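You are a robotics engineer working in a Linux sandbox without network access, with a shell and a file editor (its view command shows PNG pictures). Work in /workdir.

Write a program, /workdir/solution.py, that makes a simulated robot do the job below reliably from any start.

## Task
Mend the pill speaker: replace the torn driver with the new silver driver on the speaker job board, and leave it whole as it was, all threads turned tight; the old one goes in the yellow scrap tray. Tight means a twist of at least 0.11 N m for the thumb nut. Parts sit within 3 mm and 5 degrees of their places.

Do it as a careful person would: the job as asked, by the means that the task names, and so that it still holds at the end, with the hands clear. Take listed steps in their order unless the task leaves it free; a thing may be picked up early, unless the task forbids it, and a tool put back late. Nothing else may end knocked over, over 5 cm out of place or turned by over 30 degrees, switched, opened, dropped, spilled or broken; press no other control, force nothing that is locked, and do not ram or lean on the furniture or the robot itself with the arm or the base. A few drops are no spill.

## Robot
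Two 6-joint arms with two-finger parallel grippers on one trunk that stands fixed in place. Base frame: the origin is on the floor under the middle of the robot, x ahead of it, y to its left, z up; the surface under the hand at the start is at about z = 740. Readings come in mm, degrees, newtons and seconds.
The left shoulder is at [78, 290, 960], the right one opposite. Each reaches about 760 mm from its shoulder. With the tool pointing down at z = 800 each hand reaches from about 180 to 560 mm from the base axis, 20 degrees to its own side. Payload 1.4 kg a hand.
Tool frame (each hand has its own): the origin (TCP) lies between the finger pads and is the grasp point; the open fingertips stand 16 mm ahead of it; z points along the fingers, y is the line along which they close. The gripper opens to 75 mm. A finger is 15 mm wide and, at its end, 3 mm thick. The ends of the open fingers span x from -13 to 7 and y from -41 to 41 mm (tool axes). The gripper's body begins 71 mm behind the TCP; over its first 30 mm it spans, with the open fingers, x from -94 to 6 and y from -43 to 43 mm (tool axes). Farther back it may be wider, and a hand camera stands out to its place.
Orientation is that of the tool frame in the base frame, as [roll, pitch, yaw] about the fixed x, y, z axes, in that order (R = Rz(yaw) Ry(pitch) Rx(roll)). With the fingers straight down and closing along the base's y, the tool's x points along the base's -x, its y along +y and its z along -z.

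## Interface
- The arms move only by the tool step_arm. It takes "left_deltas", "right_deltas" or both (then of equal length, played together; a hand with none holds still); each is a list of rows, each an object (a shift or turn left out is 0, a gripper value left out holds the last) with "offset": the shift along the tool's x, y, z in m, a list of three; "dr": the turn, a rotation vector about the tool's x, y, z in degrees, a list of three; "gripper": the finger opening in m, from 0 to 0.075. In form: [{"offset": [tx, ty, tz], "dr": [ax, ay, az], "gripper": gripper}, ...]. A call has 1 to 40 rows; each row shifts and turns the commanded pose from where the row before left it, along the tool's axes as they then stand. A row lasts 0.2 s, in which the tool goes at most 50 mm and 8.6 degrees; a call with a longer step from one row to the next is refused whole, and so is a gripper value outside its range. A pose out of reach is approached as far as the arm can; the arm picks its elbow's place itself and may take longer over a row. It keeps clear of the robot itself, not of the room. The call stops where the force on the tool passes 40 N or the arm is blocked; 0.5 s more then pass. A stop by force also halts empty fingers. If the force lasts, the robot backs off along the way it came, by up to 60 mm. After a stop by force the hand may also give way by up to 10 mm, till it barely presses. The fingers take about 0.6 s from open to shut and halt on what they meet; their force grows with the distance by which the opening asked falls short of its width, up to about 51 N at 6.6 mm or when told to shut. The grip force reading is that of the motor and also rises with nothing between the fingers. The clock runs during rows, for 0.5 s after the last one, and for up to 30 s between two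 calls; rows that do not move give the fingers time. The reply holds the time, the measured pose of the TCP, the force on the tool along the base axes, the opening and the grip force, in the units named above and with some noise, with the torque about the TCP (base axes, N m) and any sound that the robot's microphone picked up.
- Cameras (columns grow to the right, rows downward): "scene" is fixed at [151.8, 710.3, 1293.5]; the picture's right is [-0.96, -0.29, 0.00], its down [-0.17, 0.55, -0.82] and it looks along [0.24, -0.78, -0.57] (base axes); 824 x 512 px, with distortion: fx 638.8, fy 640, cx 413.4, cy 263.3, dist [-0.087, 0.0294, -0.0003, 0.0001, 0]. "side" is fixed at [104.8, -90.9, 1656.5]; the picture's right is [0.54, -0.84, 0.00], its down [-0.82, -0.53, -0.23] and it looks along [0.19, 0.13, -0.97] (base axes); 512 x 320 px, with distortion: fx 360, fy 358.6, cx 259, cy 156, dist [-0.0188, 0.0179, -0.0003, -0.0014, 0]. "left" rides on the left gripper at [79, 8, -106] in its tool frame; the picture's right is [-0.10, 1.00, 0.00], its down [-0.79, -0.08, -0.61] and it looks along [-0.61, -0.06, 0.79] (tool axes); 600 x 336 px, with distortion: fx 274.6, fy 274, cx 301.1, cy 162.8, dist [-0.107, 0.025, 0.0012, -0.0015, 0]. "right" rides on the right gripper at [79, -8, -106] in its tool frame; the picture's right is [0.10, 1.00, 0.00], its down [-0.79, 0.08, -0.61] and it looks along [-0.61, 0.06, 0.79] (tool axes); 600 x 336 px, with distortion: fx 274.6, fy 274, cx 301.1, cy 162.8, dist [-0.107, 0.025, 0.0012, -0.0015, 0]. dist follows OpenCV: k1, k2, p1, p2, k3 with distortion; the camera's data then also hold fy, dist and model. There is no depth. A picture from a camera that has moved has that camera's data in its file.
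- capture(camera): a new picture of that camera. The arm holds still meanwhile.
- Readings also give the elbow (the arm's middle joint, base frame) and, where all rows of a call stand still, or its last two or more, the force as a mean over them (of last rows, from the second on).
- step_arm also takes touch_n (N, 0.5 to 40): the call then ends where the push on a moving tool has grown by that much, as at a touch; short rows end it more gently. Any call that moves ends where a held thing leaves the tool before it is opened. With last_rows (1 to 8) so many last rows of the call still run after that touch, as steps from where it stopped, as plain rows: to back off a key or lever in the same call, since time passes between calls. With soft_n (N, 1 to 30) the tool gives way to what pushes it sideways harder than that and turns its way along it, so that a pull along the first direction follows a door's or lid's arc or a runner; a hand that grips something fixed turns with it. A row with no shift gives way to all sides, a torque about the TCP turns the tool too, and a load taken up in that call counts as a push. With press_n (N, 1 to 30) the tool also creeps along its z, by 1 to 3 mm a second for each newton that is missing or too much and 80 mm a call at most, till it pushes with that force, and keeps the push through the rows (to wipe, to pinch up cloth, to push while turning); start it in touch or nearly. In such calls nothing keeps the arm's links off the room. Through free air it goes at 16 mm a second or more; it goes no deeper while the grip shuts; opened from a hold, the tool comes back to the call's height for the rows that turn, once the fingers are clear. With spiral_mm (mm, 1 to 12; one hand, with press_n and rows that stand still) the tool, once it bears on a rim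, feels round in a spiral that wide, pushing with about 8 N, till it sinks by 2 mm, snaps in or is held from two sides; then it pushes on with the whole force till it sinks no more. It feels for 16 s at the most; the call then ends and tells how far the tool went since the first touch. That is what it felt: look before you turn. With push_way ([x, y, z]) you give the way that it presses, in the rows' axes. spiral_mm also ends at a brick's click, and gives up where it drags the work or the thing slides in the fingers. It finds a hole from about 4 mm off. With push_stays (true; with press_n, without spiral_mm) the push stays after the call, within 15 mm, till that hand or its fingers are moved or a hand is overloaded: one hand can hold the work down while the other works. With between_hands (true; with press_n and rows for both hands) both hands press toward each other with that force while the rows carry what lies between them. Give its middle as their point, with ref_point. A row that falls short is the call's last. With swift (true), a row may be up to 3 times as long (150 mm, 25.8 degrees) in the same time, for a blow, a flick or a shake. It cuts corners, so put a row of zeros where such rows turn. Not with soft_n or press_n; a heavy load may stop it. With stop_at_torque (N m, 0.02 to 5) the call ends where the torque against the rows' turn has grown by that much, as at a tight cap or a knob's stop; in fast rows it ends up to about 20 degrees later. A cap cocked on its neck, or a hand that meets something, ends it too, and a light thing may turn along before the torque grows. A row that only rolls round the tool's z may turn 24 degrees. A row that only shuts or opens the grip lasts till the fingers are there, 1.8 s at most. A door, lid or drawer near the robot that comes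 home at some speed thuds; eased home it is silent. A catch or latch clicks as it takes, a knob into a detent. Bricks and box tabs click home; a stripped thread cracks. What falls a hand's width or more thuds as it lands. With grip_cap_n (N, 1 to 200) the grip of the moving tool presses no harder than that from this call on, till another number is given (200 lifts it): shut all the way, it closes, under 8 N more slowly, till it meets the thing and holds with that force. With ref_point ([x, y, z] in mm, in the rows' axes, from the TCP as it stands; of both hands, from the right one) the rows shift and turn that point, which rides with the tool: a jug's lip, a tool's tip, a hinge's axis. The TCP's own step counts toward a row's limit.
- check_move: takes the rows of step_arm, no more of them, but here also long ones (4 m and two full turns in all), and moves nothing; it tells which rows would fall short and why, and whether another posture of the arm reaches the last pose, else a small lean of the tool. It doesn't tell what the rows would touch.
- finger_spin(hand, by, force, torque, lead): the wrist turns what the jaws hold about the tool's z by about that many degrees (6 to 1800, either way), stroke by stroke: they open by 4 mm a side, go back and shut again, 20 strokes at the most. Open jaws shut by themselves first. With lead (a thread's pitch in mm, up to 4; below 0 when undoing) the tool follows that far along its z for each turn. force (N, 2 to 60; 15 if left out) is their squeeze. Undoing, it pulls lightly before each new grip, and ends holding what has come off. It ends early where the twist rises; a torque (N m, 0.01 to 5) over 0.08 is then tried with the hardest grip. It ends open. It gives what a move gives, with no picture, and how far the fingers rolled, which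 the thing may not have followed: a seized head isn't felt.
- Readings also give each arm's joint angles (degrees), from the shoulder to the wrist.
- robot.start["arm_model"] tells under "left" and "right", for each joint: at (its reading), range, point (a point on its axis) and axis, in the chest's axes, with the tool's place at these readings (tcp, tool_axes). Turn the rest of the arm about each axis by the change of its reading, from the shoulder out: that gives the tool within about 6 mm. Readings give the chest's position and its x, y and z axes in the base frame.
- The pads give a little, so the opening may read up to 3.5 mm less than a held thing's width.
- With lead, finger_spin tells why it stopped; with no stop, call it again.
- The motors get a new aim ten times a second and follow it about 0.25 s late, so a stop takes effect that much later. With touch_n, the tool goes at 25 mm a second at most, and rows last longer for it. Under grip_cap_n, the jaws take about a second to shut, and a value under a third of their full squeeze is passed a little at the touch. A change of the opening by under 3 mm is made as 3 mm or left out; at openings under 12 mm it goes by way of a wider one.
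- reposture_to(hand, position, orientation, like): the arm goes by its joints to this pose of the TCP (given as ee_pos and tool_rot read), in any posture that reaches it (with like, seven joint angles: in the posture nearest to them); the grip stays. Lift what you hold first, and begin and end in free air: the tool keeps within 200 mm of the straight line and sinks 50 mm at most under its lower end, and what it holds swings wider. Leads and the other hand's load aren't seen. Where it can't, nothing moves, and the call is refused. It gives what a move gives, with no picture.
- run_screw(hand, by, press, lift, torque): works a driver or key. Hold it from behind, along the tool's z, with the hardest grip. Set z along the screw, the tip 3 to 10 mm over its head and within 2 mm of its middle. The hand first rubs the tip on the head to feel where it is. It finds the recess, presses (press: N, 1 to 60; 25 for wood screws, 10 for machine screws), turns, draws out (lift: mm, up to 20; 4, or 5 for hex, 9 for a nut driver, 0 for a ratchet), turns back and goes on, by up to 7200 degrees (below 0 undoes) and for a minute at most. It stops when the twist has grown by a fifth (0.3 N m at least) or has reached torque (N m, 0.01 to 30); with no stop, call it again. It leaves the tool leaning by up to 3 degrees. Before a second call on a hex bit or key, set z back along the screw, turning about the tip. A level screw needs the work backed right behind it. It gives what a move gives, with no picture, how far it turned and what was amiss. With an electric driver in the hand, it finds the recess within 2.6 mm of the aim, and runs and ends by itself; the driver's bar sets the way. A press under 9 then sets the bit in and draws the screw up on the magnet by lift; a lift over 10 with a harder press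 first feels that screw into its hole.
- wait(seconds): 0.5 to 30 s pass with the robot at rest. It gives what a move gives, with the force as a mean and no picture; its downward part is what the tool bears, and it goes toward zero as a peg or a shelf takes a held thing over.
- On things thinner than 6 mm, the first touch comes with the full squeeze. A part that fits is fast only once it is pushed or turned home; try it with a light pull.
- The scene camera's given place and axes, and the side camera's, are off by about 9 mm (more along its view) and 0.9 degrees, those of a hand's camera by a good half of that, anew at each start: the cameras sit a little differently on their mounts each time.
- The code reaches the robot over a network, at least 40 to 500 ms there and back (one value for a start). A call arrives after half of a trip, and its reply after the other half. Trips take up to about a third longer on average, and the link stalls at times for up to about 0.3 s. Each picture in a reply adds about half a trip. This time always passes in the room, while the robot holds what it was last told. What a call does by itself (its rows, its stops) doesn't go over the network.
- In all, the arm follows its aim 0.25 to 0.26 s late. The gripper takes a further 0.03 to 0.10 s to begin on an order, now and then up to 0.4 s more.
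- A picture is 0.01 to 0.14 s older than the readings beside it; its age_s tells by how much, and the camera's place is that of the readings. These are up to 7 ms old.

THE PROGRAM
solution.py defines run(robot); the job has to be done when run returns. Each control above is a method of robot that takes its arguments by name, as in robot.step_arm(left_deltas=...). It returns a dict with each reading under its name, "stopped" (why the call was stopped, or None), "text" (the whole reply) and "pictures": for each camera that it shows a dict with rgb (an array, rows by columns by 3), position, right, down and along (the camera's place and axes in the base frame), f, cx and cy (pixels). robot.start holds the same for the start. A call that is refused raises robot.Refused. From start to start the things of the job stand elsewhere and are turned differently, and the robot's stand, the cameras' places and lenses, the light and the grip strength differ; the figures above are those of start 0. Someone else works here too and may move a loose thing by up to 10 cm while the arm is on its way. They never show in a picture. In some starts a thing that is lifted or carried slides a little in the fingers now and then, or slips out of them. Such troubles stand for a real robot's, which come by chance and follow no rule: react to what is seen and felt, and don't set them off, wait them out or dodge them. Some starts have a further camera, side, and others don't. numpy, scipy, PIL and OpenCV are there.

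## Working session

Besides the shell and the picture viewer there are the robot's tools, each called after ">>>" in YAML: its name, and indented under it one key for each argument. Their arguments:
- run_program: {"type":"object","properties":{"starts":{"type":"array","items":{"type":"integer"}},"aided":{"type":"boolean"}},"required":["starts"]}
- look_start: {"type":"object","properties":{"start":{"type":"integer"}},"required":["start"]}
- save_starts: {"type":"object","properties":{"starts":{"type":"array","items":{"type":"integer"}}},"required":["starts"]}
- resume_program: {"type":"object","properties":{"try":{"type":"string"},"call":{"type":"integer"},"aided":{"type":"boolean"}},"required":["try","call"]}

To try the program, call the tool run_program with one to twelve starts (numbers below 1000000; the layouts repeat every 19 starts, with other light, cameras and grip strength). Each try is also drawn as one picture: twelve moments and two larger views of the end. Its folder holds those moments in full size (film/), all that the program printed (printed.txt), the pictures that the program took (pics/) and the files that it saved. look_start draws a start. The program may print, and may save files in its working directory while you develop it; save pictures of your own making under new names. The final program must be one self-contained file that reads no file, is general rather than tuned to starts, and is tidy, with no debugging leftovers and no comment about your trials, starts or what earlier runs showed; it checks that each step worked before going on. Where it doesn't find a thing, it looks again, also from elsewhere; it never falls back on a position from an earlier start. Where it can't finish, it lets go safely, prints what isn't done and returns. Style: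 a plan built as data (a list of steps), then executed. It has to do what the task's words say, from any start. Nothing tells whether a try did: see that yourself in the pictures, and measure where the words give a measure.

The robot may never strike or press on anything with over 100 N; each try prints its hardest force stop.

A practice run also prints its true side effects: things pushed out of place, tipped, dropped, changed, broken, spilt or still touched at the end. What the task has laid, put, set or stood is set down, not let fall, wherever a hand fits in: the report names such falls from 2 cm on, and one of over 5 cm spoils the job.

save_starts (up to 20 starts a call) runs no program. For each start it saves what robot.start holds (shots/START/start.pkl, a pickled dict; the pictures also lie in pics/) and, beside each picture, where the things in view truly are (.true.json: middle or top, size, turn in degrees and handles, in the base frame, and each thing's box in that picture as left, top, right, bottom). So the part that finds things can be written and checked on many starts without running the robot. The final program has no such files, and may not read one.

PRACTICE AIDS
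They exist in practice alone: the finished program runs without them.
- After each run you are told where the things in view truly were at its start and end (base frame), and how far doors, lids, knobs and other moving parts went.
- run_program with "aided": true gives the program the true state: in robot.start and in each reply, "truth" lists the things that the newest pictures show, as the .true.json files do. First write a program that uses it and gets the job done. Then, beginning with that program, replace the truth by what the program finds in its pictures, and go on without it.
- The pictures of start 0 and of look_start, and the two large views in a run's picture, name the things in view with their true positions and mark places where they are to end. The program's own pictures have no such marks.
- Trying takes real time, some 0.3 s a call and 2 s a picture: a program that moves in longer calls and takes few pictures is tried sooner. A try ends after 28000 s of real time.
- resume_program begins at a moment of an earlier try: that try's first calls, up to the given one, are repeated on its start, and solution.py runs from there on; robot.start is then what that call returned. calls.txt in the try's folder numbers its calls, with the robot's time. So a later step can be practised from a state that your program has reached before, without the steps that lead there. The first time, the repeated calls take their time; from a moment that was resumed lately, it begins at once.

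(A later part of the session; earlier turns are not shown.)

```bash
cd /workdir && cat src/50_bench.py src/52_eyes.py
```

```text
# ---------------------------------------------------------------- the bench, and moving over it

SHELF_X = 182                       # the robot's own base plate stands out over the bench this far
BODY = [(at(), (SHELF_X + 10, 600), 868), (at(78, 290), (60, 60), 1100), (at(78, -290), (60, 60), 1100)]
HOME = (270, 320, 960)
EASY = 20                           # so many mm or joint degrees to spare are enough


def placed_all(poses, points):
    return points @ np.swapaxes(poses[..., :3, :3], -1, -2) + poses[..., None, :3, 3]


def hand_points(opening):
    """The corners of the fingers, the gripper's body, its camera and the wrist, in the tool frame."""
    finger = np.array([[6, 3, 16], [-6, 3, 16], [5, 8, -12], [-25, 7, -6], [-49, 12, -32], [5, 22, -47]])
    side = np.vstack([finger + [0, opening / 2, 0], [[-94, 43, -71], [6, 55, -71], [100, 22, -95], [-44, 40, -190]]])
    return np.vstack([side, side * [1, -1, 1], [[0, 0, 16], [-49, 0, -32]]])


def beside(points, block):
    """How far points are from a block (pose, half length and width, top), seen from above."""
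    pose, half, _ = block
    return norm((abs((points[..., :2] - pose[:2, 3]) @ pose[:2, :2]) - half).clip(0), axis=-1)


class Bench:
    """The two arms, and what is known of the things before them."""

    def __init__(self, robot):
        self.robot = robot
        self.left, self.right = self.arms = Arm(robot, "left"), Arm(robot, "right")
        self.left.other, self.right.other = self.right, self.left
        self.parts, self.clutter = make_parts(), []
        self.speaker, self.grille, self.tray = (self.parts[name] for name in ("speaker", "grille", "tray"))
        self.board = self.worker = self.holder = self.place = self.origin = None
        self.sightings, self.stands, self.barred = [], [], []

    def where(self, part):
        if part.held is not None:
            return next(arm for arm in self.arms if arm.part is part).pose @ part.held
        return self.where(self.speaker) @ part.seat if part.seated else part.pose

    def loose(self):
        return [part for part in self.parts.values() if not part.seated and part.held is None and part.pose is not None]

    def housed(self, part):
        """Whether a part is in or on the housing."""
        spot = placed(inv(self.speaker.pose), self.where(part)[:3, 3])
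        return part is not self.speaker and abs(spot[0]) < 115 and abs(spot[1]) < 29

    def blocks(self, *skip, kept=False):
        """What stands on and round the board; with kept, also the spots kept for parts."""
        things = [(part, part.pose) for part in self.loose()]
        if kept:
            things += [(part, part.spot) for part in self.parts.values() if part.spot is not None]
        return BODY + self.clutter + [
            (pose, np.array(part.size[:2]) / 2, pose[2, 3] + part.size[2]) for part, pose in things if part not in skip]

    @staticmethod
    def room(points, blocks):
        """The least clearance of each set of points; being above a block counts threefold."""
        return np.min([np.maximum(beside(points, block), 3 * (points[..., 2] - block[2])).min(-1)
                       for block in blocks], 0)

    def reach(self, arm, tools, blocks, opening=75, hover=0):
        """What a hand has to spare at each tool pose: in its joints, round it, and for its camera's sight."""
        other = (at(HOME[0], -arm.sign * HOME[1]), (110, 80), 2000)
        ease = np.minimum(EASY, 2 * (placed_all(tools, arm.given_mount[None, :3, 3])[:, 0, 0] - SHELF_X + 12))
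        ease = np.minimum(ease, arm.sign * placed_all(tools, WRIST[None])[:, 0, 1] + HOME[1] - 165)
        ease[abs(wrapped(heading_of(tools) - arm.bearing(tools[:, :3, 3]))) > 125] = -90
        for pose in (pose for side, pose in self.barred if side == arm.side):
            ease[norm(tools[:, :2, 3] - pose[:2, 3], axis=1) + abs(wrapped(heading_of(tools) - heading_of(pose))) < 45] = -90
        for measure in (lambda poses: self.room(placed_all(poses, hand_points(opening)), blocks + [other]),
                        lambda poses: arm.solve(poses)[1], lambda poses: arm.solve(raised(poses, hover))[1] + 6):
            good = ease >= 0
            if good.any():
                ease[good] = np.minimum(ease[good], measure(tools[good]))
        return np.where(ease > 0, ease, -90)

    def travel(self, arm, goal, grip=None):
        """Take a hand to a pose, with the other one out of the way."""
        if arm.other.part is None:
            self.park(arm.other)
        self.cross(arm, goal, grip)

    def cross(self, arm, goal, grip=None):
        """Go to a pose over all that is in the way; what is carried stays as low as it can."""
        if arm.unsure:
            arm.reset()
        part, body = arm.part, hand_points(75)
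        speed, margin = (45, 30) if part is None else (20, 12)
        if part is not None:
            length, width, _ = part.size
            under = [[x, y, 0] for x in np.linspace(-length / 2, length / 2, 7) for y in (-width / 2, width / 2)]
            body = np.vstack([body, placed(part.held, under)])
        poses = np.array([arm.pose] + arm.line(arm.pose, goal, speed))
        points = placed_all(poses, body)
        floor = np.full(points.shape[:2], BOARD + (-4 if part is self.speaker else 18))
        for block in self.blocks():
            floor = np.where(beside(points, block) < 20, np.maximum(floor, block[2]), floor)
        lifts = ndi.maximum_filter1d((floor + margin - points[..., 2]).max(1).clip(0), 3)
        try:
            arm.move(*raised(poses, lifts), goal, speed=speed * 1.2, grip=grip)
        except Blocked:
            self.barred.append((arm.side, goal))
            raise

    def park(self, arm):
        if not arm.parked:
            self.cross(arm, hand_at(HOME[0], arm.sign * HOME[1], HOME[2]))
            arm.parked = True

    @staticmethod
    def pushes(joints, forces):
        """The arguments of step_arm for both hands to push with forces, at joints; both are given by arm."""
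        rows = {arm.side + "_deltas": arm.pushing(joints[arm], force) for arm, force in forces.items()}
        length = max(map(len, rows.values())) + 2
        return {name: part + [STILL] * (length - len(part)) for name, part in rows.items()}

    def push_both(self, joints, forces):
        """Push with both hands at once; returns whether a pop was heard."""
        reply = self.left.call(self.robot.step_arm, **self.pushes(joints, forces))
        if reply["stopped"]:
            raise Trouble(f"the arms {reply['stopped'].split(';')[0]}")
        return "heard: pop" in reply["text"]

    def keep_clear(self, joints, forces):
        """Whether the arms' aims would keep clear of each other in such a push."""
        aims = self.left.aim, self.right.aim
        text = self.robot.check_move(**self.pushes(joints, forces))["text"]
        self.left.aim, self.right.aim = aims
        return "other arm" not in text


# ---------------------------------------------------------------- looking

OVERVIEWS = ((265, 300, 0, -5), (370, 300, 0, 0), (360, 130, 0, 5), (265, 110, 0, -5), (290, 30, -50, 15))
LEVEL = (3, 3, 1.2, 0.4, 0.4, 1.5)      # how far a thing that stands on the board may be off, along and about its axes
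# swing off the arm's bearing, lean, distance, and the place along the grille
VIEWPOINTS = ((0, 10, 190, 0), (-50, 0, 170, 25), (-80, 15, 190, -25), (-30, 26, 170, 0), (25, -5, 170, -25),
              (80, 0, 175, 20), (55, 22, 200, 0), (-100, -5, 180, 0), (100, -5, 180, 0))


def viewpoint(target, heading, lean, distance):
    """The tool pose whose camera sees the target above the fingers, from that distance."""
    pose, angle = hand_at(heading=heading, lean=lean), np.radians(np.clip(46 - lean, 13, 22))
    sight = [79, 0, -106] + distance * np.array([-np.sin(angle), 0, np.cos(angle)])
    return at(*(np.asarray(target) - pose[:3, :3] @ sight)) @ pose


def dark_patches(colours):
    grey = np.nan_to_num(colours[..., 0], nan=-1)
    return (ndi.grey_closing(grey, 45) - grey > 0.3) & (abs(colours[..., 1]) < 0.2) & (abs(colours[..., 2]) < 0.06)


class Eyes(Bench):
    """Calibration, and finding things in the pictures of the hands' cameras."""

    def learn_camera(self, arm):
        """Find where the camera sits on its hand, from the fingers' outlines against the room."""
        for attempt in range(3):
            shots = []
            for width in (35, 75):
                views = []
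                for k in (0, 1) if width == 35 else (1, 0):
                    arm.move(hand_at(360, arm.sign * (220 + 40 * k), 1080 + 20 * k,
                                     arm.sign * (5 + 10 * k - 20 * attempt), 62 + 6 * k + 8 * attempt),
                             speed=45, grip=width, rest=3)
                    views.append(arm.look())
                views[0].log = np.maximum(views[0].log, views[1].log)
                shots.append((views[0], arm.width))
            mount, agree = fit_mount(shots, arm.mount)
            if agree > 0.75:
                arm.mount = mount
                return
        raise Trouble(f"the {arm.side} camera doesn't show its fingers clearly")

    def calibrate(self):
        """Fit the joints' errors and the speaker's places to all sightings of the grille; returns the worst miss."""
        groups = [(arm, [np.array(column) for column in zip(*[s[1:] for s in self.sightings if s[0] == arm.side])])
                  for arm in self.arms]
        groups = [(arm, columns, arm.leverage(columns[0])) for arm, columns in groups if columns]
        count = 18 * len(groups)

        def misses(values):
            x, y, yaw = values[count:].reshape(-1, 3).T
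            result, priors, tops = [], [values[:count]], at(x, y, GRILLE_TOP, yaw)
            for (arm, columns, leverage), errors in zip(groups, values[:count].reshape(-1, 3, 6)):
                joints, trail, stand, seen, weight = columns
                arm.set_errors(errors)
                tools = arm.base @ arm.chain.forward(arm.links(joints, leverage) - trail)[0]
                result.append((weight @ gap(seen, inv(tools @ arm.mount) @ tops[stand])[..., None]).ravel())
                usual = arm.chain.forward(np.array([POSTURE, arm.links(POSTURE)]))[0][:, :, 3]
                priors.append((arm.base @ usual[1] - usual[0])[:3] / 2.5)
            return np.concatenate(result + priors)

        start = np.concatenate([arm.errors.ravel() for arm, _, _ in groups] + self.stands)
        values = least_squares(misses, start, loss="soft_l1", f_scale=3, x_scale="jac", max_nfev=20).x
        self.stands = list(values[count:].reshape(-1, 3))
        x, y, yaw = self.stands[-1]
        self.speaker.pose = at(x, y, BOARD, yaw)
        return abs(misses(values)[:6 * len(self.sightings)]).max()

    def sight(self, arm, stand):
        """Look at the grille, and take what is seen into the calibration; stand numbers the speaker's place."""
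        view = arm.look()
        found = sight_grille(view, levelled(self.speaker.pose, GRILLE_TOP))
        if found is None:
            return False
        top, weight = found
        if stand == len(self.stands):
            self.stands.append(np.r_[top[:2, 3], yaw_of(top)])
        self.sightings.append((arm.side, view.joints, view.trail, stand, inv(view.pose) @ top, weight))
        if self.calibrate() > 15:
            raise Trouble("the speaker has been moved")
        return True

    def vantage(self, arm, target, heading, lean=0, distance=190):
        """Go where the camera sees a point, leaning more and turning less if need be; returns whether the arm could."""
        swing = wrapped(heading - arm.bearing(target))
        poses = np.array([viewpoint(target, heading - less * swing, more, distance)
                          for less in (0, 0.4, 0.7) for more in range(lean, 43, 8)])
        poses = raised(poses, (GRILLE_TOP + 45 - poses[:, 2, 3]).clip(0))
        good = self.reach(arm, poses, self.blocks()) > 6
        if good.any():
            self.travel(arm, poses[good.argmax()], grip=75)
        return good.any()

    def learn_arms(self, *rounds):
        """Look at the grille from several sides while it stands still; each round is an arm and its viewpoints."""
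        kept, errors, stand = list(self.sightings), [arm.errors for arm in self.arms], len(self.stands)
        try:
            for arm, viewpoints in rounds:
                seen = 0
                for swing, lean, distance, along in viewpoints:
                    top = self.speaker.pose @ at(z=GRILLE_TOP - BOARD)
                    target = placed(top, [along, 0, 0])
                    heading = arm.bearing(target) + arm.sign * swing
                    if abs(wrapped(heading - yaw_of(top), 180)) < 45:
                        target = placed(at(*top[:3, 3], heading), [-35, 0, 0])
                    seen += self.vantage(arm, target, heading, lean, distance) and self.sight(arm, stand)
                if seen < (1 if arm.learned else 2):
                    raise Trouble(f"the {arm.side} camera doesn't find the grille")
        except Trouble:
            self.sightings, self.stands = kept, self.stands[:stand]
            for arm, old in zip(self.arms, errors):
                arm.set_errors(old)
            raise
        for arm, _ in rounds:
            arm.learned = True

    def overview(self, arm, height=0):
        views = []
        for x, y, heading, lean in OVERVIEWS:
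            self.travel(arm, hand_at(x, arm.sign * y, 955 + height, arm.sign * heading, lean), grip=75)
            views.append(arm.look())
        return views

    def nearest(self, pose, arms):
        return sorted(arms, key=lambda arm: norm(pose[:2, 3] - arm.chain.points[0, :2]))

    def find_speaker(self):
        """Find the long dark thing with the grille's holes, and calibrate the arm that is nearer to it."""
        for scout in self.arms:
            for pose, length, _ in blobs(dark_patches(fused(self.overview(scout), 35)), 8000, 9)[:2]:
                arm, self.speaker.pose = self.nearest(pose, self.arms)[0], pose
                for swing in (0, 40, -40) if length > 150 else ():
                    if self.vantage(arm, raised(pose, 60)[:3, 3], arm.bearing(pose[:3, 3]) + swing, 10, 220):
                        found = self.match(arm.look(), self.speaker, pose)
                        if found is not None:
                            self.speaker.pose = found
                            return self.learn_arms((arm, VIEWPOINTS))
        raise Trouble("the speaker isn't to be found")

    def find_board(self, grey):
        """The board is the large grey patch, which what stands on it may cut into pieces."""
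        known = self.board is not None and self.inside(map_points()) > 15
        pieces = patches(grey | known, 25000, 5)
        for group in [*combinations(pieces, 1), *combinations(pieces, 2)]:
            pose, length, width = rectangle(np.vstack(group))
            if 620 < length < 700 and 230 < width < 360:
                break
        else:
            raise Trouble("the job board isn't to be found")
        self.board = pose @ at(yaw=-90), np.array([width, length]) / 2
        self.clutter = [(self.board[0] @ at(x, y), half, BOARD + 35) for x, y, half in (
            (width / 2 + 118, 0, (100, 600)), (0, length / 2 + 118, (400, 100)), (0, -length / 2 - 118, (400, 100)))]

    def survey(self):
        """Find the board, the tray, the new driver and whatever else stands on the board."""
        views = [view for arm in self.arms if arm.learned for view in self.overview(arm)]
        new = self.parts["new driver"]
        for part in self.loose():
            if part.seen:
                for view in views:
                    view.hide(placed(part.pose, part.hull()), 3)
        bright, warm, green = np.moveaxis(fused(views), -1, 0)
        self.find_board((abs(warm) < 0.2) & (abs(green) < 0.06) & (bright < 0.6))
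        inner = self.inside(map_points()) > 9
        yellow = ndi.binary_dilation(warm > 0.85, iterations=3)
        for pose, length, width in blobs(((abs(warm) > 0.25) | (abs(green) > 0.08)) & inner & ~yellow, 1500, 5):
            self.clutter.append((pose, (length / 2, width / 2), BOARD + 18))
        self.locate(views, self.tray, blobs((warm > 0.85) & inner, 3000))
        if not new.seen:
            maps = [fused([view for view in views if view.arm == arm.side], 22) for arm in self.arms if arm.learned]
            self.locate(views, new, [blob for colours in maps for blob in blobs(dark_patches(colours) & inner, 350)[:6]
                                     if blob[1] < 80])

    def inside(self, points):
        """How far points are inside the board's rim."""
        pose, half = self.board
        return (half - abs((points[..., :2] - pose[:2, 3]) @ pose[:2, :2])).min(-1)

    @staticmethod
    def locate(views, part, guesses):
        """Find a part's shape at one of some blobs of the map, in the pictures that show most of it."""
        best = 0.12, None
        for guess, _, _ in guesses:
            guess = levelled(guess, BOARD)
            corners = placed(guess, part.hull())
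            for view in sorted(views, key=lambda view: norm(view.pose[:3, 3] - guess[:3, 3])
                               / (view.shows(view.pixels(corners)).mean() + 0.01) ** 3)[:2]:
                pose, score = seek_shape(view, guess, part.edges, 25, part.swing)
                pose, agree = fit_shape(view, pose, part.edges, (3, 3, 1.5, 0.4, 0.4, 3), 5)
                best = max(best, (score * agree, pose), key=lambda found: found[0])
        if best[1] is None:
            raise Trouble(f"the {part.name} isn't to be found")
        part.pose = levelled(best[1], BOARD)

    def edges(self, part):
        """What shows of a part; of the open speaker, with the parts that are in it now."""
        if part is not self.speaker:
            return part.edges
        inside = {name: shifted(part.edges, part.seat) for name, part in self.parts.items() if part.seated and part.edges}
        if "plate" in inside:
            return inside["plate"] + UNDER_PLATE_EDGES + ([] if len(inside) > 4 else stud_edges(45, None))
        if "gasket" in inside:
            return inside["gasket"] + stud_edges(41, PALE)
        return sum(inside.values(), CIRCUIT_EDGES + stud_edges(37, PALE))

    def shows_holes(self, part):
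        return part is self.grille or part is self.speaker and self.grille.seated

    def match(self, view, part, guess, spread=LEVEL, span=12, drops=(0,)):
        """The part's pose in a picture, close to a guess or so many mm under it, or None."""
        if self.shows_holes(part):
            top = at(z=part.size[2])
            found = sight_grille(view, guess @ top)
            return None if found is None else found[0] @ inv(top)
        edges = self.edges(part)
        pose, _ = max((seek_shape(view, raised(guess, -drop), edges, span, min(5, part.swing)) for drop in drops),
                      key=lambda found: found[1])
        pose, agree = fit_shape(view, pose, edges, spread, 5 if len(drops) > 1 else 3)
        return pose if agree > 0.4 else None

    def sees(self, view, part):
        """Take a part's place from a picture, if that shows it about where it was."""
        pose = self.match(view, part, levelled(part.pose, BOARD) if part in (self.speaker, self.tray) else part.pose)
        if pose is None or norm(gap(part.pose, pose)[:2]) > 20:
            return False
        part.pose, part.seen = pose, part is not self.tray
        return True

    def see(self, view, part):
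        if not self.sees(view, part):
            raise Trouble(f"the {part.name} isn't where it was")

    def visit(self, arm, part):
        """Go and see a part from above, if need be from several sides."""
        top = placed(part.pose, [0, 0, part.size[2]])
        if not any(self.vantage(arm, top, arm.bearing(top) + swing, 0, 170) and self.sees(arm.look(), part)
                   for swing in (0, 40, -40, 80, -80)):
            raise Trouble(f"the {part.name} isn't where it was")

    def spot_in(self, view, part, last):
        """The part's pose in a picture, anywhere round a place and also on top of other things, or None."""
        for other in self.parts.values():
            alike = np.allclose(other.size[:2], part.size[:2]) or part.round and other is self.tray
            if alike and other is not part and not (other.seated and other.long):
                view.hide(placed(self.where(other), other.hull()), 5)
        if self.shows_holes(part):
            return self.match(view, part, levelled(last, BOARD))
        edges, best = self.edges(part), (0.45 if part.round else 0.22, None)
        for height in (0,) if part is self.speaker else (0, 14, 28, 42):
            pose, score = seek_shape(view, levelled(last, BOARD + height), edges, 130, part.swing)
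            pose, agree = fit_shape(view, pose, edges, (3, 3, 6, 5, 5, 3) if height else LEVEL, 8 if height else 5)
            if score * agree * (0.85 if height else 1) > best[0]:
                best = score * agree * (0.85 if height else 1), pose
        return best[1]

    def search(self, part):
        """Look for a part from several sides till two finds agree; the place where it was last counts as one."""
        finds = [part.pose]
        for arm in self.nearest(part.pose, [arm for arm in self.arms if arm.learned]):
            for swing, ahead in ((0, 0), (50, -30), (-50, -30), (0, 70), (90, -70), (-90, -70), (0, -70)):
                heading = arm.bearing(part.pose[:3, 3]) + swing
                target = placed(at(*part.pose[:2, 3], BOARD + part.size[2], heading), [ahead - 25, 0, 0])
                pose = self.spot_in(arm.look(), part, part.pose) if self.vantage(arm, target, heading, 0, 230) else None
                if pose is not None:
                    if any(norm(gap(find, pose)[:3]) < 8 for find in finds):
                        part.pose, part.seen = pose, True
                        return True
                    finds.append(pose)
        return False

    def see_held(self, arm, fresh=False):
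        """Measure how the hand holds its part; returns the picture, with that part masked out, and if it showed."""
        view, part = arm.look(), arm.part
        pose, tilts = view.tool @ part.held, np.where(abs(part.held[1, :2]) > 0.7, 0.6 if fresh else 3, 1)
        if part.round:
            spread, span = ((3, 3, 0.3, 0.3, 0.3, 0), 8) if fresh else ((0.4, 0.4, 3, 0.3, 0.3, 0), 0)
        else:
            spread, span = (3, 3, 2, *tilts, 1.5), 8 if fresh else 3
        found = None
        if part is not self.speaker:
            found = self.match(view, part, pose, spread, span, (0,) if fresh else (0, -3, 3, 6, 9))
        if found is not None:
            part.held = inv(view.tool) @ found
        view.hide(placed(view.tool @ part.held, part.hull()), 4)
        return view, found is not None

    def sits(self, part):
        """Whether a loose part, as it was last seen, lies in its seat."""
        miss = inv(self.speaker.pose @ part.seat) @ part.pose
        return (abs(miss[:3, 3]) < 3.5).all() and tilt_of(miss) < 3.5 and abs(wrapped(yaw_of(miss), 2 * part.swing)) < 5

    def tell_drivers_apart(self):
        """The torn driver has a brown flange, the good one a silver one."""
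        arm, drivers = self.worker, [self.parts["good driver"], self.parts["torn driver"]]
        flange = np.array([[x * a, y * b, 23] for x, y in ((20, 13), (13, 20)) for a in (1, -1) for b in (1, -1)])
        middle = placed(self.speaker.pose, [0, 0, 35])
        for heading in wrapped(yaw_of(self.speaker.pose) + 90, 180) + np.array([0, 30, -30, 60, -60]):
            if self.vantage(arm, middle, heading, 0, 170):
                view = arm.look()
                self.see(view, self.speaker)
                spots = view.pixels(np.array([placed(self.where(part), flange) for part in drivers]))
                warmth = np.median(view.sample(view.log, spots) @ BLUE, axis=1)
                if view.shows(spots).all() and abs(warmth[0] - warmth[1]) > 0.1:
                    if warmth[0] > warmth[1]:
                        drivers[0].seat, drivers[1].seat = drivers[1].seat, drivers[0].seat
                    self.parts["new driver"].seat = drivers[1].seat
                    return
        raise Trouble("the torn driver can't be told from the good one")
```

```bash
cd /workdir && cat src/55_plan.py src/70_job.py src/dev.py exp/full.py
```

```text
# ---------------------------------------------------------------- choosing places, arms and grasps

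Way = namedtuple("Way", "ease arm grasp pose")
HOLD, PULL = hand_at(-38, 0, 18, 0, 30), hand_at(40, 0, 51, 180, 49)    # the two hands at the grille, on the speaker
HOLD_OUT = at(-35, 0, 65) @ HOLD


def effort(start, poses):
    """What a carry from a pose to each of some poses costs, in units of ease."""
    return norm(poses[:, :2, 3] - start[:2, 3], axis=1) / 80 + abs(wrapped(yaw_of(poses) - yaw_of(start))) / 60


class Planner(Eyes):
    """Where the speaker is worked on, where its parts wait, and which hand takes them how."""

    def __init__(self, robot):
        super().__init__(robot)
        self.pending = [self.parts[name] for name in ("grille", "gasket", "plate", "torn driver", "new driver",
                                                      "first nut", "second nut")]     # these may yet need a spot

    def spots(self, part, blocks):
        """The free poses for a part on the board, and the room round each."""
        (pose, half), step = self.board, 15 if part.long else 20
        grid = np.meshgrid(*(np.arange(-size, size, step) for size in half), np.arange(0, 360, 15 if part.long else 30))
        poses, (spine, radius) = pose @ at(grid[0].ravel(), grid[1].ravel(), 0, grid[2].ravel()), part.spine()
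        points = placed_all(poses, spine)
        room = np.minimum(self.room(points, blocks) - radius, self.inside(points).min(-1) - radius + 12)
        return poses[room > 4], room[room > 4]

    def ways(self, part, poses, host=None):
        """For each arm and grasp that can hold a part at one of the poses, in a host or on the board: the best."""
        blocks, housed, found = self.blocks(part, host), host is self.speaker, {}
        for arm in [self.worker] if housed else self.arms:
            for heading in part.headings:
                for lean in (0,) if housed else (0, 15, 28):
                    grasp = part.grasp(heading, lean)
                    ease = self.reach(arm, poses @ grasp, blocks, part.opening, part.hover) - lean / 4
                    if housed and "driver" in part.name:
                        ease[abs(wrapped(heading_of(poses @ grasp) - yaw_of(host.pose), 180)) > 45] = -90
                    if ease.max() > -10:
                        found[arm.side, heading, lean] = Way(ease.max(), arm, grasp, poses[ease.argmax()])
        return found

    def takers(self, part):
        """The ways of taking a part from where it is."""
        if part is self.grille and part.seated:
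            _, holder, frame = self.pull()
            return {"pull": Way(EASY, holder.other, inv(self.where(part)) @ frame @ PULL, None)}
        return self.ways(part, self.where(part)[None], self.speaker if self.housed(part) else None)

    def givers(self, part):
        """The ways of bringing a part to where it belongs in the end."""
        if part.name == "torn driver":
            return self.ways(part, self.tray.pose @ at(z=4, yaw=np.arange(0, 360, 30)), self.tray)
        seat = self.parts["torn driver"].seat if part.seat is None else part.seat
        turns = [0] if part.long else np.arange(0, 360, 90)
        return self.ways(part, self.speaker.pose @ seat @ at(yaw=turns), self.speaker)

    def resting_place(self, part, takers, givers):
        """The best spot that one of the takers reaches and one of the givers too, as a way; None if there is none."""
        blocks = self.blocks(part, kept=True)
        spots, room = self.spots(part, blocks)
        if not (len(spots) and takers and givers):
            return None
        tables = {}
        for key, way in {**takers, **givers}.items():
            tables[key] = self.reach(way.arm, spots @ way.grasp, blocks, part.opening, part.hover)
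        there, onward = (np.array([np.minimum(way.ease, tables[key]) for key, way in ways.items()])
                         for ways in (takers, givers))
        ease = np.minimum(room, np.minimum(there.max(0), onward.max(0)))
        costs = effort(self.where(part), spots) + (0 if part.spot is None else effort(part.spot, spots).clip(0, 1.5))
        best = (ease + (room.clip(0, 45) + there.max(0) + onward.max(0)) / 8 - costs).argmax()
        way = list(takers.values())[there[:, best].argmax()]
        return way._replace(ease=ease[best], pose=spots[best]) if ease[best] > -10 else None

    @staticmethod
    def direct(takers, givers):
        """The best way that both takes a part and brings it to its place, or None."""
        shared = [way._replace(ease=min(way.ease, takers[key].ease)) for key, way in givers.items() if key in takers]
        return max(shared, key=lambda way: way.ease, default=None)

    def allot(self, order):
        """Keep a spot for each part that will need one, in that order; returns the ease of the tightest."""
        routes = [(part, self.takers(part), self.givers(part)) for part in order]
        for _ in range(2):
            eases = [EASY]
            for part, takers, givers in routes:
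                way = self.direct(takers, givers) if "driver" in part.name else None
                if way is None or way.ease < 6:
                    way = self.resting_place(part, takers, givers)
                    part.spot = None if way is None else way.pose
                    eases.append(-90 if way is None else way.ease if part.long else way.ease + 10)
                else:
                    part.spot = None
            if min(eases) >= EASY - 2 or min(eases) < -10:
                break
        return min(eases)

    def keep_spots(self, spots=None):
        for part in self.pending:
            part.spot = spots and spots[part.name]

    def kept_spots(self):
        return {part.name: part.spot for part in self.pending}

    def reallot(self):
        """See that the kept spots still do, else allot them anew in other orders; returns the ease of the tightest."""
        long, small = ([part for part in self.pending if part.long == kind] for kind in (True, False))
        results = [(self.allot(self.pending), self.kept_spots())]
        for order in permutations(long):
            if results[-1][0] > 6:
                break
            self.keep_spots()
            results.append((self.allot([*order, *small]), self.kept_spots()))
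        ease, spots = max(results, key=lambda result: result[0])
        self.keep_spots(spots)
        return ease

    def pulls(self, places):
        """For either arm as the holder: the ease of drawing the grille off at each place, and the frames for it."""
        blocks = self.blocks(self.speaker)
        for holder in self.arms:
            frames = places @ at(yaw=180 * (places[:, 1, 0] * holder.sign > 0))
            yield np.min([self.reach(holder, frames @ HOLD, blocks), self.reach(holder, frames @ HOLD_OUT, blocks) + 6,
                          self.reach(holder.other, frames @ PULL, blocks, hover=50)], 0), holder, frames

    def pull(self):
        options = [(ease[0], holder, frames[0]) for ease, holder, frames in self.pulls(self.speaker.pose[None])]
        return max(options, key=lambda option: (option[0] > 0) * (30 * (option[1] is self.holder) + option[0]))

    def carries(self, places):
        """For each place, the best way of carrying the speaker there, and its ease."""
        speaker, blocks = self.speaker, self.blocks(self.speaker)
        ways = [way for way in self.takers(speaker).values() if way.arm.learned]
        table = np.array([np.minimum(way.ease, self.reach(way.arm, places @ way.grasp, blocks, hover=speaker.hover))
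                          for way in ways] + [np.full(len(places), -90)])
        return [(ways + [None])[index] for index in table.argmax(0)], table.max(0)

    def choose_place(self):
        """Choose the place for the speaker, the arm that works in it, and the spots for its parts."""
        start, blocks = self.speaker.pose, self.blocks(self.speaker)
        places, room = self.spots(self.speaker, blocks)
        near = abs(wrapped(yaw_of(places) - yaw_of(start))) < 70
        places, room = np.vstack([start[None], places[near]]), np.r_[EASY, room[near]]
        costs = effort(start, places) + 3 * (np.arange(len(places)) > 0)
        room[1:] = np.minimum(room[1:], self.carries(places[1:])[1] + 12)
        studs = placed_all(places, np.array([[x, 0, 63] for x in STUDS])).reshape(-1, 3)
        pulls = [(ease, holder) for ease, holder, _ in self.pulls(places)] if self.grille in self.pending else [(EASY, None)]
        options = []
        for worker in self.arms:
            sweeps = self.reach(worker, hand_at(*studs.T, worker.bearing(studs)), blocks, 36, 47).reshape(-1, 2).min(1)
            for ease, holder in pulls:
                ease = np.minimum(np.minimum(room, sweeps), ease)
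                options += [(ease[k] - costs[k], ease[k], k, worker, holder) for k in np.nonzero(ease > 3)[0]]
        tried = []
        for bound, ease, k, self.worker, self.holder in sorted(options, key=lambda option: -option[0]):
            if len(tried) == 14 or tried and bound < max(item[0] for item in tried) + 1:
                break
            if not any(effort(place, places[k:k + 1])[0] < 0.6 and roles == (self.worker, self.holder)
                       for _, place, roles, _ in tried):
                self.speaker.pose = places[k]
                self.keep_spots()
                ease = min(ease, self.allot(self.pending))
                tried.append((ease - costs[k], places[k], (self.worker, self.holder), self.kept_spots()))
        self.speaker.pose = start
        if not tried:
            raise Trouble("there is no room to work on the speaker")
        _, place, (self.worker, self.holder), spots = max(tried, key=lambda item: item[0])
        self.keep_spots(spots)
        return place


# ---------------------------------------------------------------- the job

class Job(Hands):
    """The steps. Each goes on from whatever state it finds, so that it can be tried again."""

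    def learn_cameras(self):
        for arm in self.arms:
            if arm.mount is arm.given_mount:
                self.learn_camera(arm)
                self.park(arm)

    def get_ready(self):
        """Have the speaker at a good place, and both arms calibrated."""
        if self.origin is None:
            self.origin = self.speaker.pose
        if self.place is None or effort(self.place, self.speaker.pose[None])[0] > 0.45:
            place = self.choose_place()
            if effort(place, self.speaker.pose[None])[0] > 0.05:
                self.carry_speaker(place)
            self.place = self.speaker.pose
        first, second = sorted(self.arms, key=lambda arm: not arm.learned)
        if not second.learned:
            self.learn_arms((first, VIEWPOINTS[:5]), (second, VIEWPOINTS), (first, VIEWPOINTS[4:]))
            self.place = self.speaker.pose
            self.survey()
        if self.reallot() < -10:
            self.place = None
            raise Trouble("there is no room for the parts")

    def take_out(self, part):
        if part.seated or self.housed(part):
            self.get_ready()
            if part.seated and part is self.grille:
                arm = self.pull_grille()
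            elif part.seated and part.round:
                arm = self.unscrew(part)
            else:
                way = self.resting_place(part, self.takers(part), self.givers(part))
                if way is None:
                    raise Trouble(f"there is no room for the {part.name}")
                self.pick(part, way)
                arm = way.arm
            self.set_aside(arm)

    def in_tray(self, part):
        return not part.seated and (abs(placed(inv(self.tray.pose), part.pose[:3, 3])[:2]) < [34, 27]).all()

    def scrap(self, part):
        if not self.in_tray(part):
            if part.seated:
                self.get_ready()
            way = self.fetch(part)
            self.put(way.arm, way.pose, self.tray)
        if not self.in_tray(part):
            raise Trouble(f"the {part.name} isn't in the tray")

    def put_in(self, part):
        self.get_ready()
        if part.round:
            self.screw(part)
        elif not part.seated:
            if not self.sits(part):
                self.fit(part)
            part.seated = True
            self.settle(part)
        if part is self.grille:
            self.press_home()

    def put_back(self):
        """Stand the speaker where it was found, or as near to that as there is room."""
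        places, room = self.spots(self.speaker, self.blocks(self.speaker))
        places = np.vstack([self.origin[None], places[effort(self.origin, places) < 1.5]])
        free = self.room(placed_all(places, self.speaker.spine()[0]), self.blocks(self.speaker)) > 32
        costs = effort(self.origin, places) + 9 * ~(free & (self.carries(places)[1] > -10))
        if effort(self.origin, self.speaker.pose[None])[0] > costs.min() + 0.3:
            self.carry_speaker(places[costs.argmin()])

    def stand_clear(self):
        for arm in self.arms:
            self.park(arm)

    def free_hands(self):
        """Set down what the hands still hold, and take them off the work."""
        for arm in self.arms:
            part = arm.part
            arm.load[:] = 0
            arm.reset()
            if part is not None:
                arm.grip(0, part.force)
                if arm.width < part.across - 6:
                    part.pose, part.held, arm.part = self.where(part), None, None
                else:
                    arm.load[2] = part.weight
            elif not arm.parked:
                arm.grip(min(75, arm.width + 14))
        for arm in self.arms:
            if arm.pose[2, 3] < GRILLE_TOP + 25:
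                arm.rise(25 if arm.part else GRILLE_TOP + 30 - arm.pose[2, 3])
        for arm in self.arms:
            if arm.part is not None:
                self.set_aside(arm)

    def regroup(self):
        """After a trouble: free the hands, and see anew where everything is."""
        self.free_hands()
        if self.origin is not None:
            for part in self.loose():
                if part is not self.tray:
                    self.search(part)
            self.survey()

    def attempt(self, action, *arguments, tries=6):
        for count in range(tries):
            try:
                if count:
                    self.regroup()
                action(self, *arguments)
                return True
            except (Trouble, self.robot.Refused) as trouble:
                print(f"    trouble: {trouble}")
        return False


PLAN = [
    ("find where the cameras sit on the hands", Job.learn_cameras),
    ("find the speaker", Job.find_speaker),
    ("find the board, the tray and the new driver", Job.survey),
    ("bring the speaker within reach of both arms", Job.get_ready),
    ("pull the grille off", Job.take_out, "grille"),
    ("unscrew the first thumb nut", Job.take_out, "first nut"),
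    ("unscrew the second thumb nut", Job.take_out, "second nut"),
    ("take the clamp plate out", Job.take_out, "plate"),
    ("take the gasket out", Job.take_out, "gasket"),
    ("see which driver is torn", Job.tell_drivers_apart),
    ("put the torn driver into the scrap tray", Job.scrap, "torn driver"),
    ("put the new driver in", Job.put_in, "new driver"),
    ("put the gasket back", Job.put_in, "gasket"),
    ("put the clamp plate back", Job.put_in, "plate"),
    ("screw the second thumb nut tight", Job.put_in, "second nut"),
    ("screw the first thumb nut tight", Job.put_in, "first nut"),
    ("press the grille on", Job.put_in, "grille"),
    ("stand the speaker where it was", Job.put_back),
    ("take the hands clear", Job.stand_clear),
]


def run(robot):
    job = Job(robot)
    for index, (words, action, *names) in enumerate(PLAN):
        print(words)
        if not job.attempt(action, *[job.parts[name] for name in names]):
            job.attempt(Job.free_hands, tries=1)
            job.attempt(Job.stand_clear, tries=1)
            print("not done: " + "; ".join(step[0] for step in PLAN[index:]))
            return
    print("the speaker is mended")


# ---------------------------------------------------------------- development only
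import pickle, io, zlib, traceback, sys, time as _time, builtins
np.set_printoptions(precision=1, suppress=True, linewidth=200)
LOGF = None
def log(*a):
    global LOGF
    if LOGF is None: LOGF = open('log.txt', 'w')
    builtins.print(*a, file=LOGF, flush=True)
class Proxy:
    def __init__(s, robot, calls=0):
        s.r, s.start, s.Refused, s.calls, s.log, s.truth, s.time, s.last = robot, robot.start, robot.Refused, calls, [], {}, 0, robot.start
        s.keep(robot.start)
    def keep(s, rep):
        s.time = rep.get('time', s.time)
        if 'left_ee_pos' in rep: s.last = rep
        if rep.get('truth') is not None: s.truth = rep['truth']
    def __getattr__(s, name):
        if name.startswith('__') or name == 'r': raise AttributeError(name)
        f = getattr(s.r, name)
        def call(**kw):
            s.calls += 1
            rep = f(**kw); s.keep(rep)
            if name != 'capture' and (rep.get('stopped') or extra(rep)): log('   !', s.calls, name, rep.get('stopped'), extra(rep))
            return rep
        return call
def extra(rep): return [l for l in rep['text'].split('\n') if l and not l.startswith(('right_', 'chest', 'left_', 'time', 'stops so')) and 'joints allow' not in l]
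VIEWS, MOVES, FITS = [], [], []
_look = Arm.look
def look(self):
    v = _look(self); v.call = self.robot.calls; v.truth = self.robot.truth; v.width = self.width
    d = {k: x for k, x in v.__dict__.items() if k not in ('log', 'rgb', 'free')}
    d['png'] = cv2.imencode('.png', v.rgb)[1]; d['bits'] = np.packbits(v.free)
    VIEWS.append(d); return v
Arm.look = look
def tru(robot, name, near=None):
    c = [t for t in robot.truth if name in t['name']]
    if near is not None: c.sort(key=lambda t: norm(np.array(t['centre'][:2]) - near[:2]))
    return c[0] if c else None
def short(t): return '%s %s %s %s' % (t['name'].split()[-1] if 'driver' != t['name'].split()[-1] else t['name'][:4], [round(x, 1) for x in t['centre']], round(t['yaw'], 1), t.get('tilt'))
def tr(robot, *only):
    log('    T:', '; '.join(short(t) for t in robot.truth if any(o in t['name'] for o in only)))
def dump(o, name):
    class Q(pickle.Pickler):
        def persistent_id(s, x):
            if isinstance(x, Proxy): return 'robot'
            if isinstance(x, type) and globals().get(x.__name__) is x and x.__name__ not in ('Rotation', 'cKDTree'): return 'class ' + x.__name__
    with open(name, 'wb') as f: Q(f).dump(o)
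def load(name, robot=None):
    class U(pickle.Unpickler):
        def persistent_load(s, i): return robot if i == 'robot' else globals()[i[6:]]
    return U(open(name, 'rb')).load()
def views(run):
    out = []
    for d in load('/workdir/runs/%s/views.pkl' % run):
        v = View.__new__(View); v.__dict__ = d
        if 'png' in d: v.rgb = cv2.imdecode(d['png'], 1); v.free = np.unpackbits(d['bits'])[:336 * 600].reshape(336, 600)
        out.append(v)
    return out
View.__getattr__ = lambda s, n: s.__dict__.setdefault('log', np.log(s.rgb.astype(np.float32) + 30)) if n == 'log' else object.__getattribute__(s, n)
def drawn(v, pose, solids, im=None, k=3, colour=(255, 0, 255)):
    if im is None: im = cv2.resize(v.rgb, None, fx=k, fy=k, interpolation=cv2.INTER_CUBIC)
    for s in solids:
        px = outline(v, pose, s)[1]
        for p, ok in zip(px, v.shows(px)):
            if ok: cv2.circle(im, tuple(np.round((p + .5) * k - .5).astype(int).tolist()), 1 if k > 1.9 else 0, colour, -1)
    return im
def crop(im, v, point, half=60, k=3):
    c = (v.pixels(point) * k).astype(int); h = half * k
    return np.pad(im, ((2 * h, 2 * h), (2 * h, 2 * h), (0, 0)))[max(c[1] + h, 0):max(c[1] + h, 0) + 2 * h, max(c[0] + h, 0):max(c[0] + h, 0) + 2 * h]
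_send = Arm.send
def send(self, rows, rest=1, **o):
    q0 = self.joints
    try: return _send(self, rows, rest, **o)
    finally:
        r = self.robot.last
        MOVES.append(dict(arm=self.side, call=self.robot.calls, t=self.robot.time, q0=q0, q=self.joints, aim=self.aim, way=getattr(self, 'way', None), n=len(rows), rest=rest, o=o, F=r[self.side + '_contact_force'], M=r[self.side + '_moment'], w=self.width, f=r[self.side + '_finger_force'], stop=r.get('stopped'), pose=self.pose, friction=self.friction, droop=self.droop,
                          who='/'.join(f.name for f in traceback.extract_stack()[-6:-1] if f.name not in ('attempt', 'run', 'traced', 'move'))))
Arm.send = send
_fit_shape, LAST = fit_shape, [None, 0]
def fit_shape(*a, **k):
    LAST[:] = _fit_shape(*a, **k); return tuple(LAST)
_match = Eyes.match
def match(self, view, part, guess, *a, **k):
    LAST[:] = None, 0
    pose = _match(self, view, part, guess, *a, **k)
    if isinstance(self.robot, Proxy):
        holes = self.shows_holes(part); got = pose if holes else LAST[0]
        FITS.append(dict(call=view.call, name=part.name, guess=guess, pose=got, edges=[Edge(slab(230, 58, 29, part.size[2]))] if holes else self.edges(part), agree=LAST[1], free=np.packbits(view.free), a=a, k=k))
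        log('      c%d %s %s%s %s' % (view.call, view.arm[0], part.name, ' (held)' if part.held is not None else '', 'NONE' if pose is None else ''), *([] if got is None else [got[:3, 3], '%.1f' % yaw_of(got), 'd', gap(guess, got), 'ag %.2f' % LAST[1]]))
    return pose
Eyes.match = match
def trace(cls, *names):
    for name in names:
        def wrap(f, name=name):
            def traced(self, *a, **k):
                if not isinstance(self.robot, Proxy): return f(self, *a, **k)
                t0 = _time.process_time()
                what = [x.name if isinstance(x, Part) else x.side if isinstance(x, Arm) else '%s ease %.0f' % (x.arm.side, x.ease) if isinstance(x, Way) else '%s %.0f' % (x[:3, 3], yaw_of(x)) for x in a if isinstance(x, (Part, Arm, Way)) or isinstance(x, np.ndarray) and x.shape == (4, 4)]
                log('  %s c%d t%.0f' % (name, self.robot.calls, self.robot.time), *what)
                r = f(self, *a, **k)
                if name in ('search', 'reallot'): log('    ->', r, 'cpu %.1f' % (_time.process_time() - t0), *([a[0].pose[:3, 3], '%.0f' % yaw_of(a[0].pose)] if a else []))
                if name == 'choose_place': log('    ->', r[:2, 3], '%.0f' % yaw_of(r), 'worker', self.worker.side, 'holder', self.holder and self.holder.side, 'cpu %.1f' % (_time.process_time() - t0))
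                if name in ('put', 'fit', 'screw', 'press_home', 'unscrew'): tr(self.robot, 'nut', 'driver', 'plate', 'housing', 'grille')
                return r
            return traced
        setattr(cls, name, wrap(getattr(cls, name)))
trace(Hands, 'pick', 'put', 'insert', 'fit', 'pull_grille', 'press_home', 'unscrew', 'screw', 'start_nut', 'comes_off', 'choose_place', 'search', 'survey', 'reallot', 'learn_arms')
trace(Job, 'regroup')
_wiggle = Hands.wiggle
def wiggle(arm, middle, radius):
    z = arm.pose[2, 3]; _wiggle(arm, middle, radius); log('      c%d wiggle %.1f dz %.1f' % (arm.robot.calls, radius, arm.pose[2, 3] - z))
Hands.wiggle = staticmethod(wiggle)
_reset = Arm.reset
def reset(self):
    if not self.unsure: log('      c%d reset %s lag' % (self.robot.calls, self.side), self.aim - self.balance(self.joints, self.load)[0])
    _reset(self)
Arm.reset = reset
_calibrate = Eyes.calibrate
def calibrate(self):
    r = _calibrate(self)
    if isinstance(self.robot, Proxy): log('      c%d cal %s n%d worst %.1f' % (self.robot.calls, self.sightings[-1][0][0], len(self.sightings), r), self.stands[-1])
    return r
Eyes.calibrate = calibrate
def finish(): dump(VIEWS, 'views.pkl'); dump(MOVES, 'moves.pkl'); dump(FITS, 'fits.pkl')
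def mark(b, name):
    dump(b, name + '.pkl'); log('==== %s call %d t %.0f cpu %.0f' % (name, b.robot.calls, b.robot.time, _time.process_time()))
_init = Trouble.__init__
def trouble_init(self, *a):
    _init(self, *a)
    if LOGF: log('   TROUBLE', *a, ' @', '/'.join('%s:%d' % (f.name, f.lineno) for f in traceback.extract_stack()[-9:-1] if f.name not in ('attempt', 'run', 'traced', 'steps')))
Trouble.__init__ = trouble_init
def steps(job, first=0, last=99, tries=3):
    try:
        for index, (words, action, *names) in list(enumerate(PLAN))[first:last]:
            mark(job, 's%02d' % index); log('#', words)
            if not job.attempt(action, *[job.parts[n] for n in names], tries=tries):
                print('FAILED at', index, words, 'call', job.robot.calls)
                return False
            finish()
        print('DONE call', job.robot.calls, 't', job.robot.time)
    except Exception:
        log(traceback.format_exc()); print(traceback.format_exc()[-400:])
    finally:
        mark(job, 'end'); finish()
def wake(robot, run, pkl, call):
    robot = Proxy(robot, call); b = load('/workdir/runs/%s/%s.pkl' % (run, pkl), robot)
    for k, q in make_parts().items(): b.parts[k].edges = q.edges
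    if 'left_ee_pos' in robot.start:
        for a in b.arms: a.note(robot.start)
    return b
def run(robot):
    steps(Job(Proxy(robot)))
```

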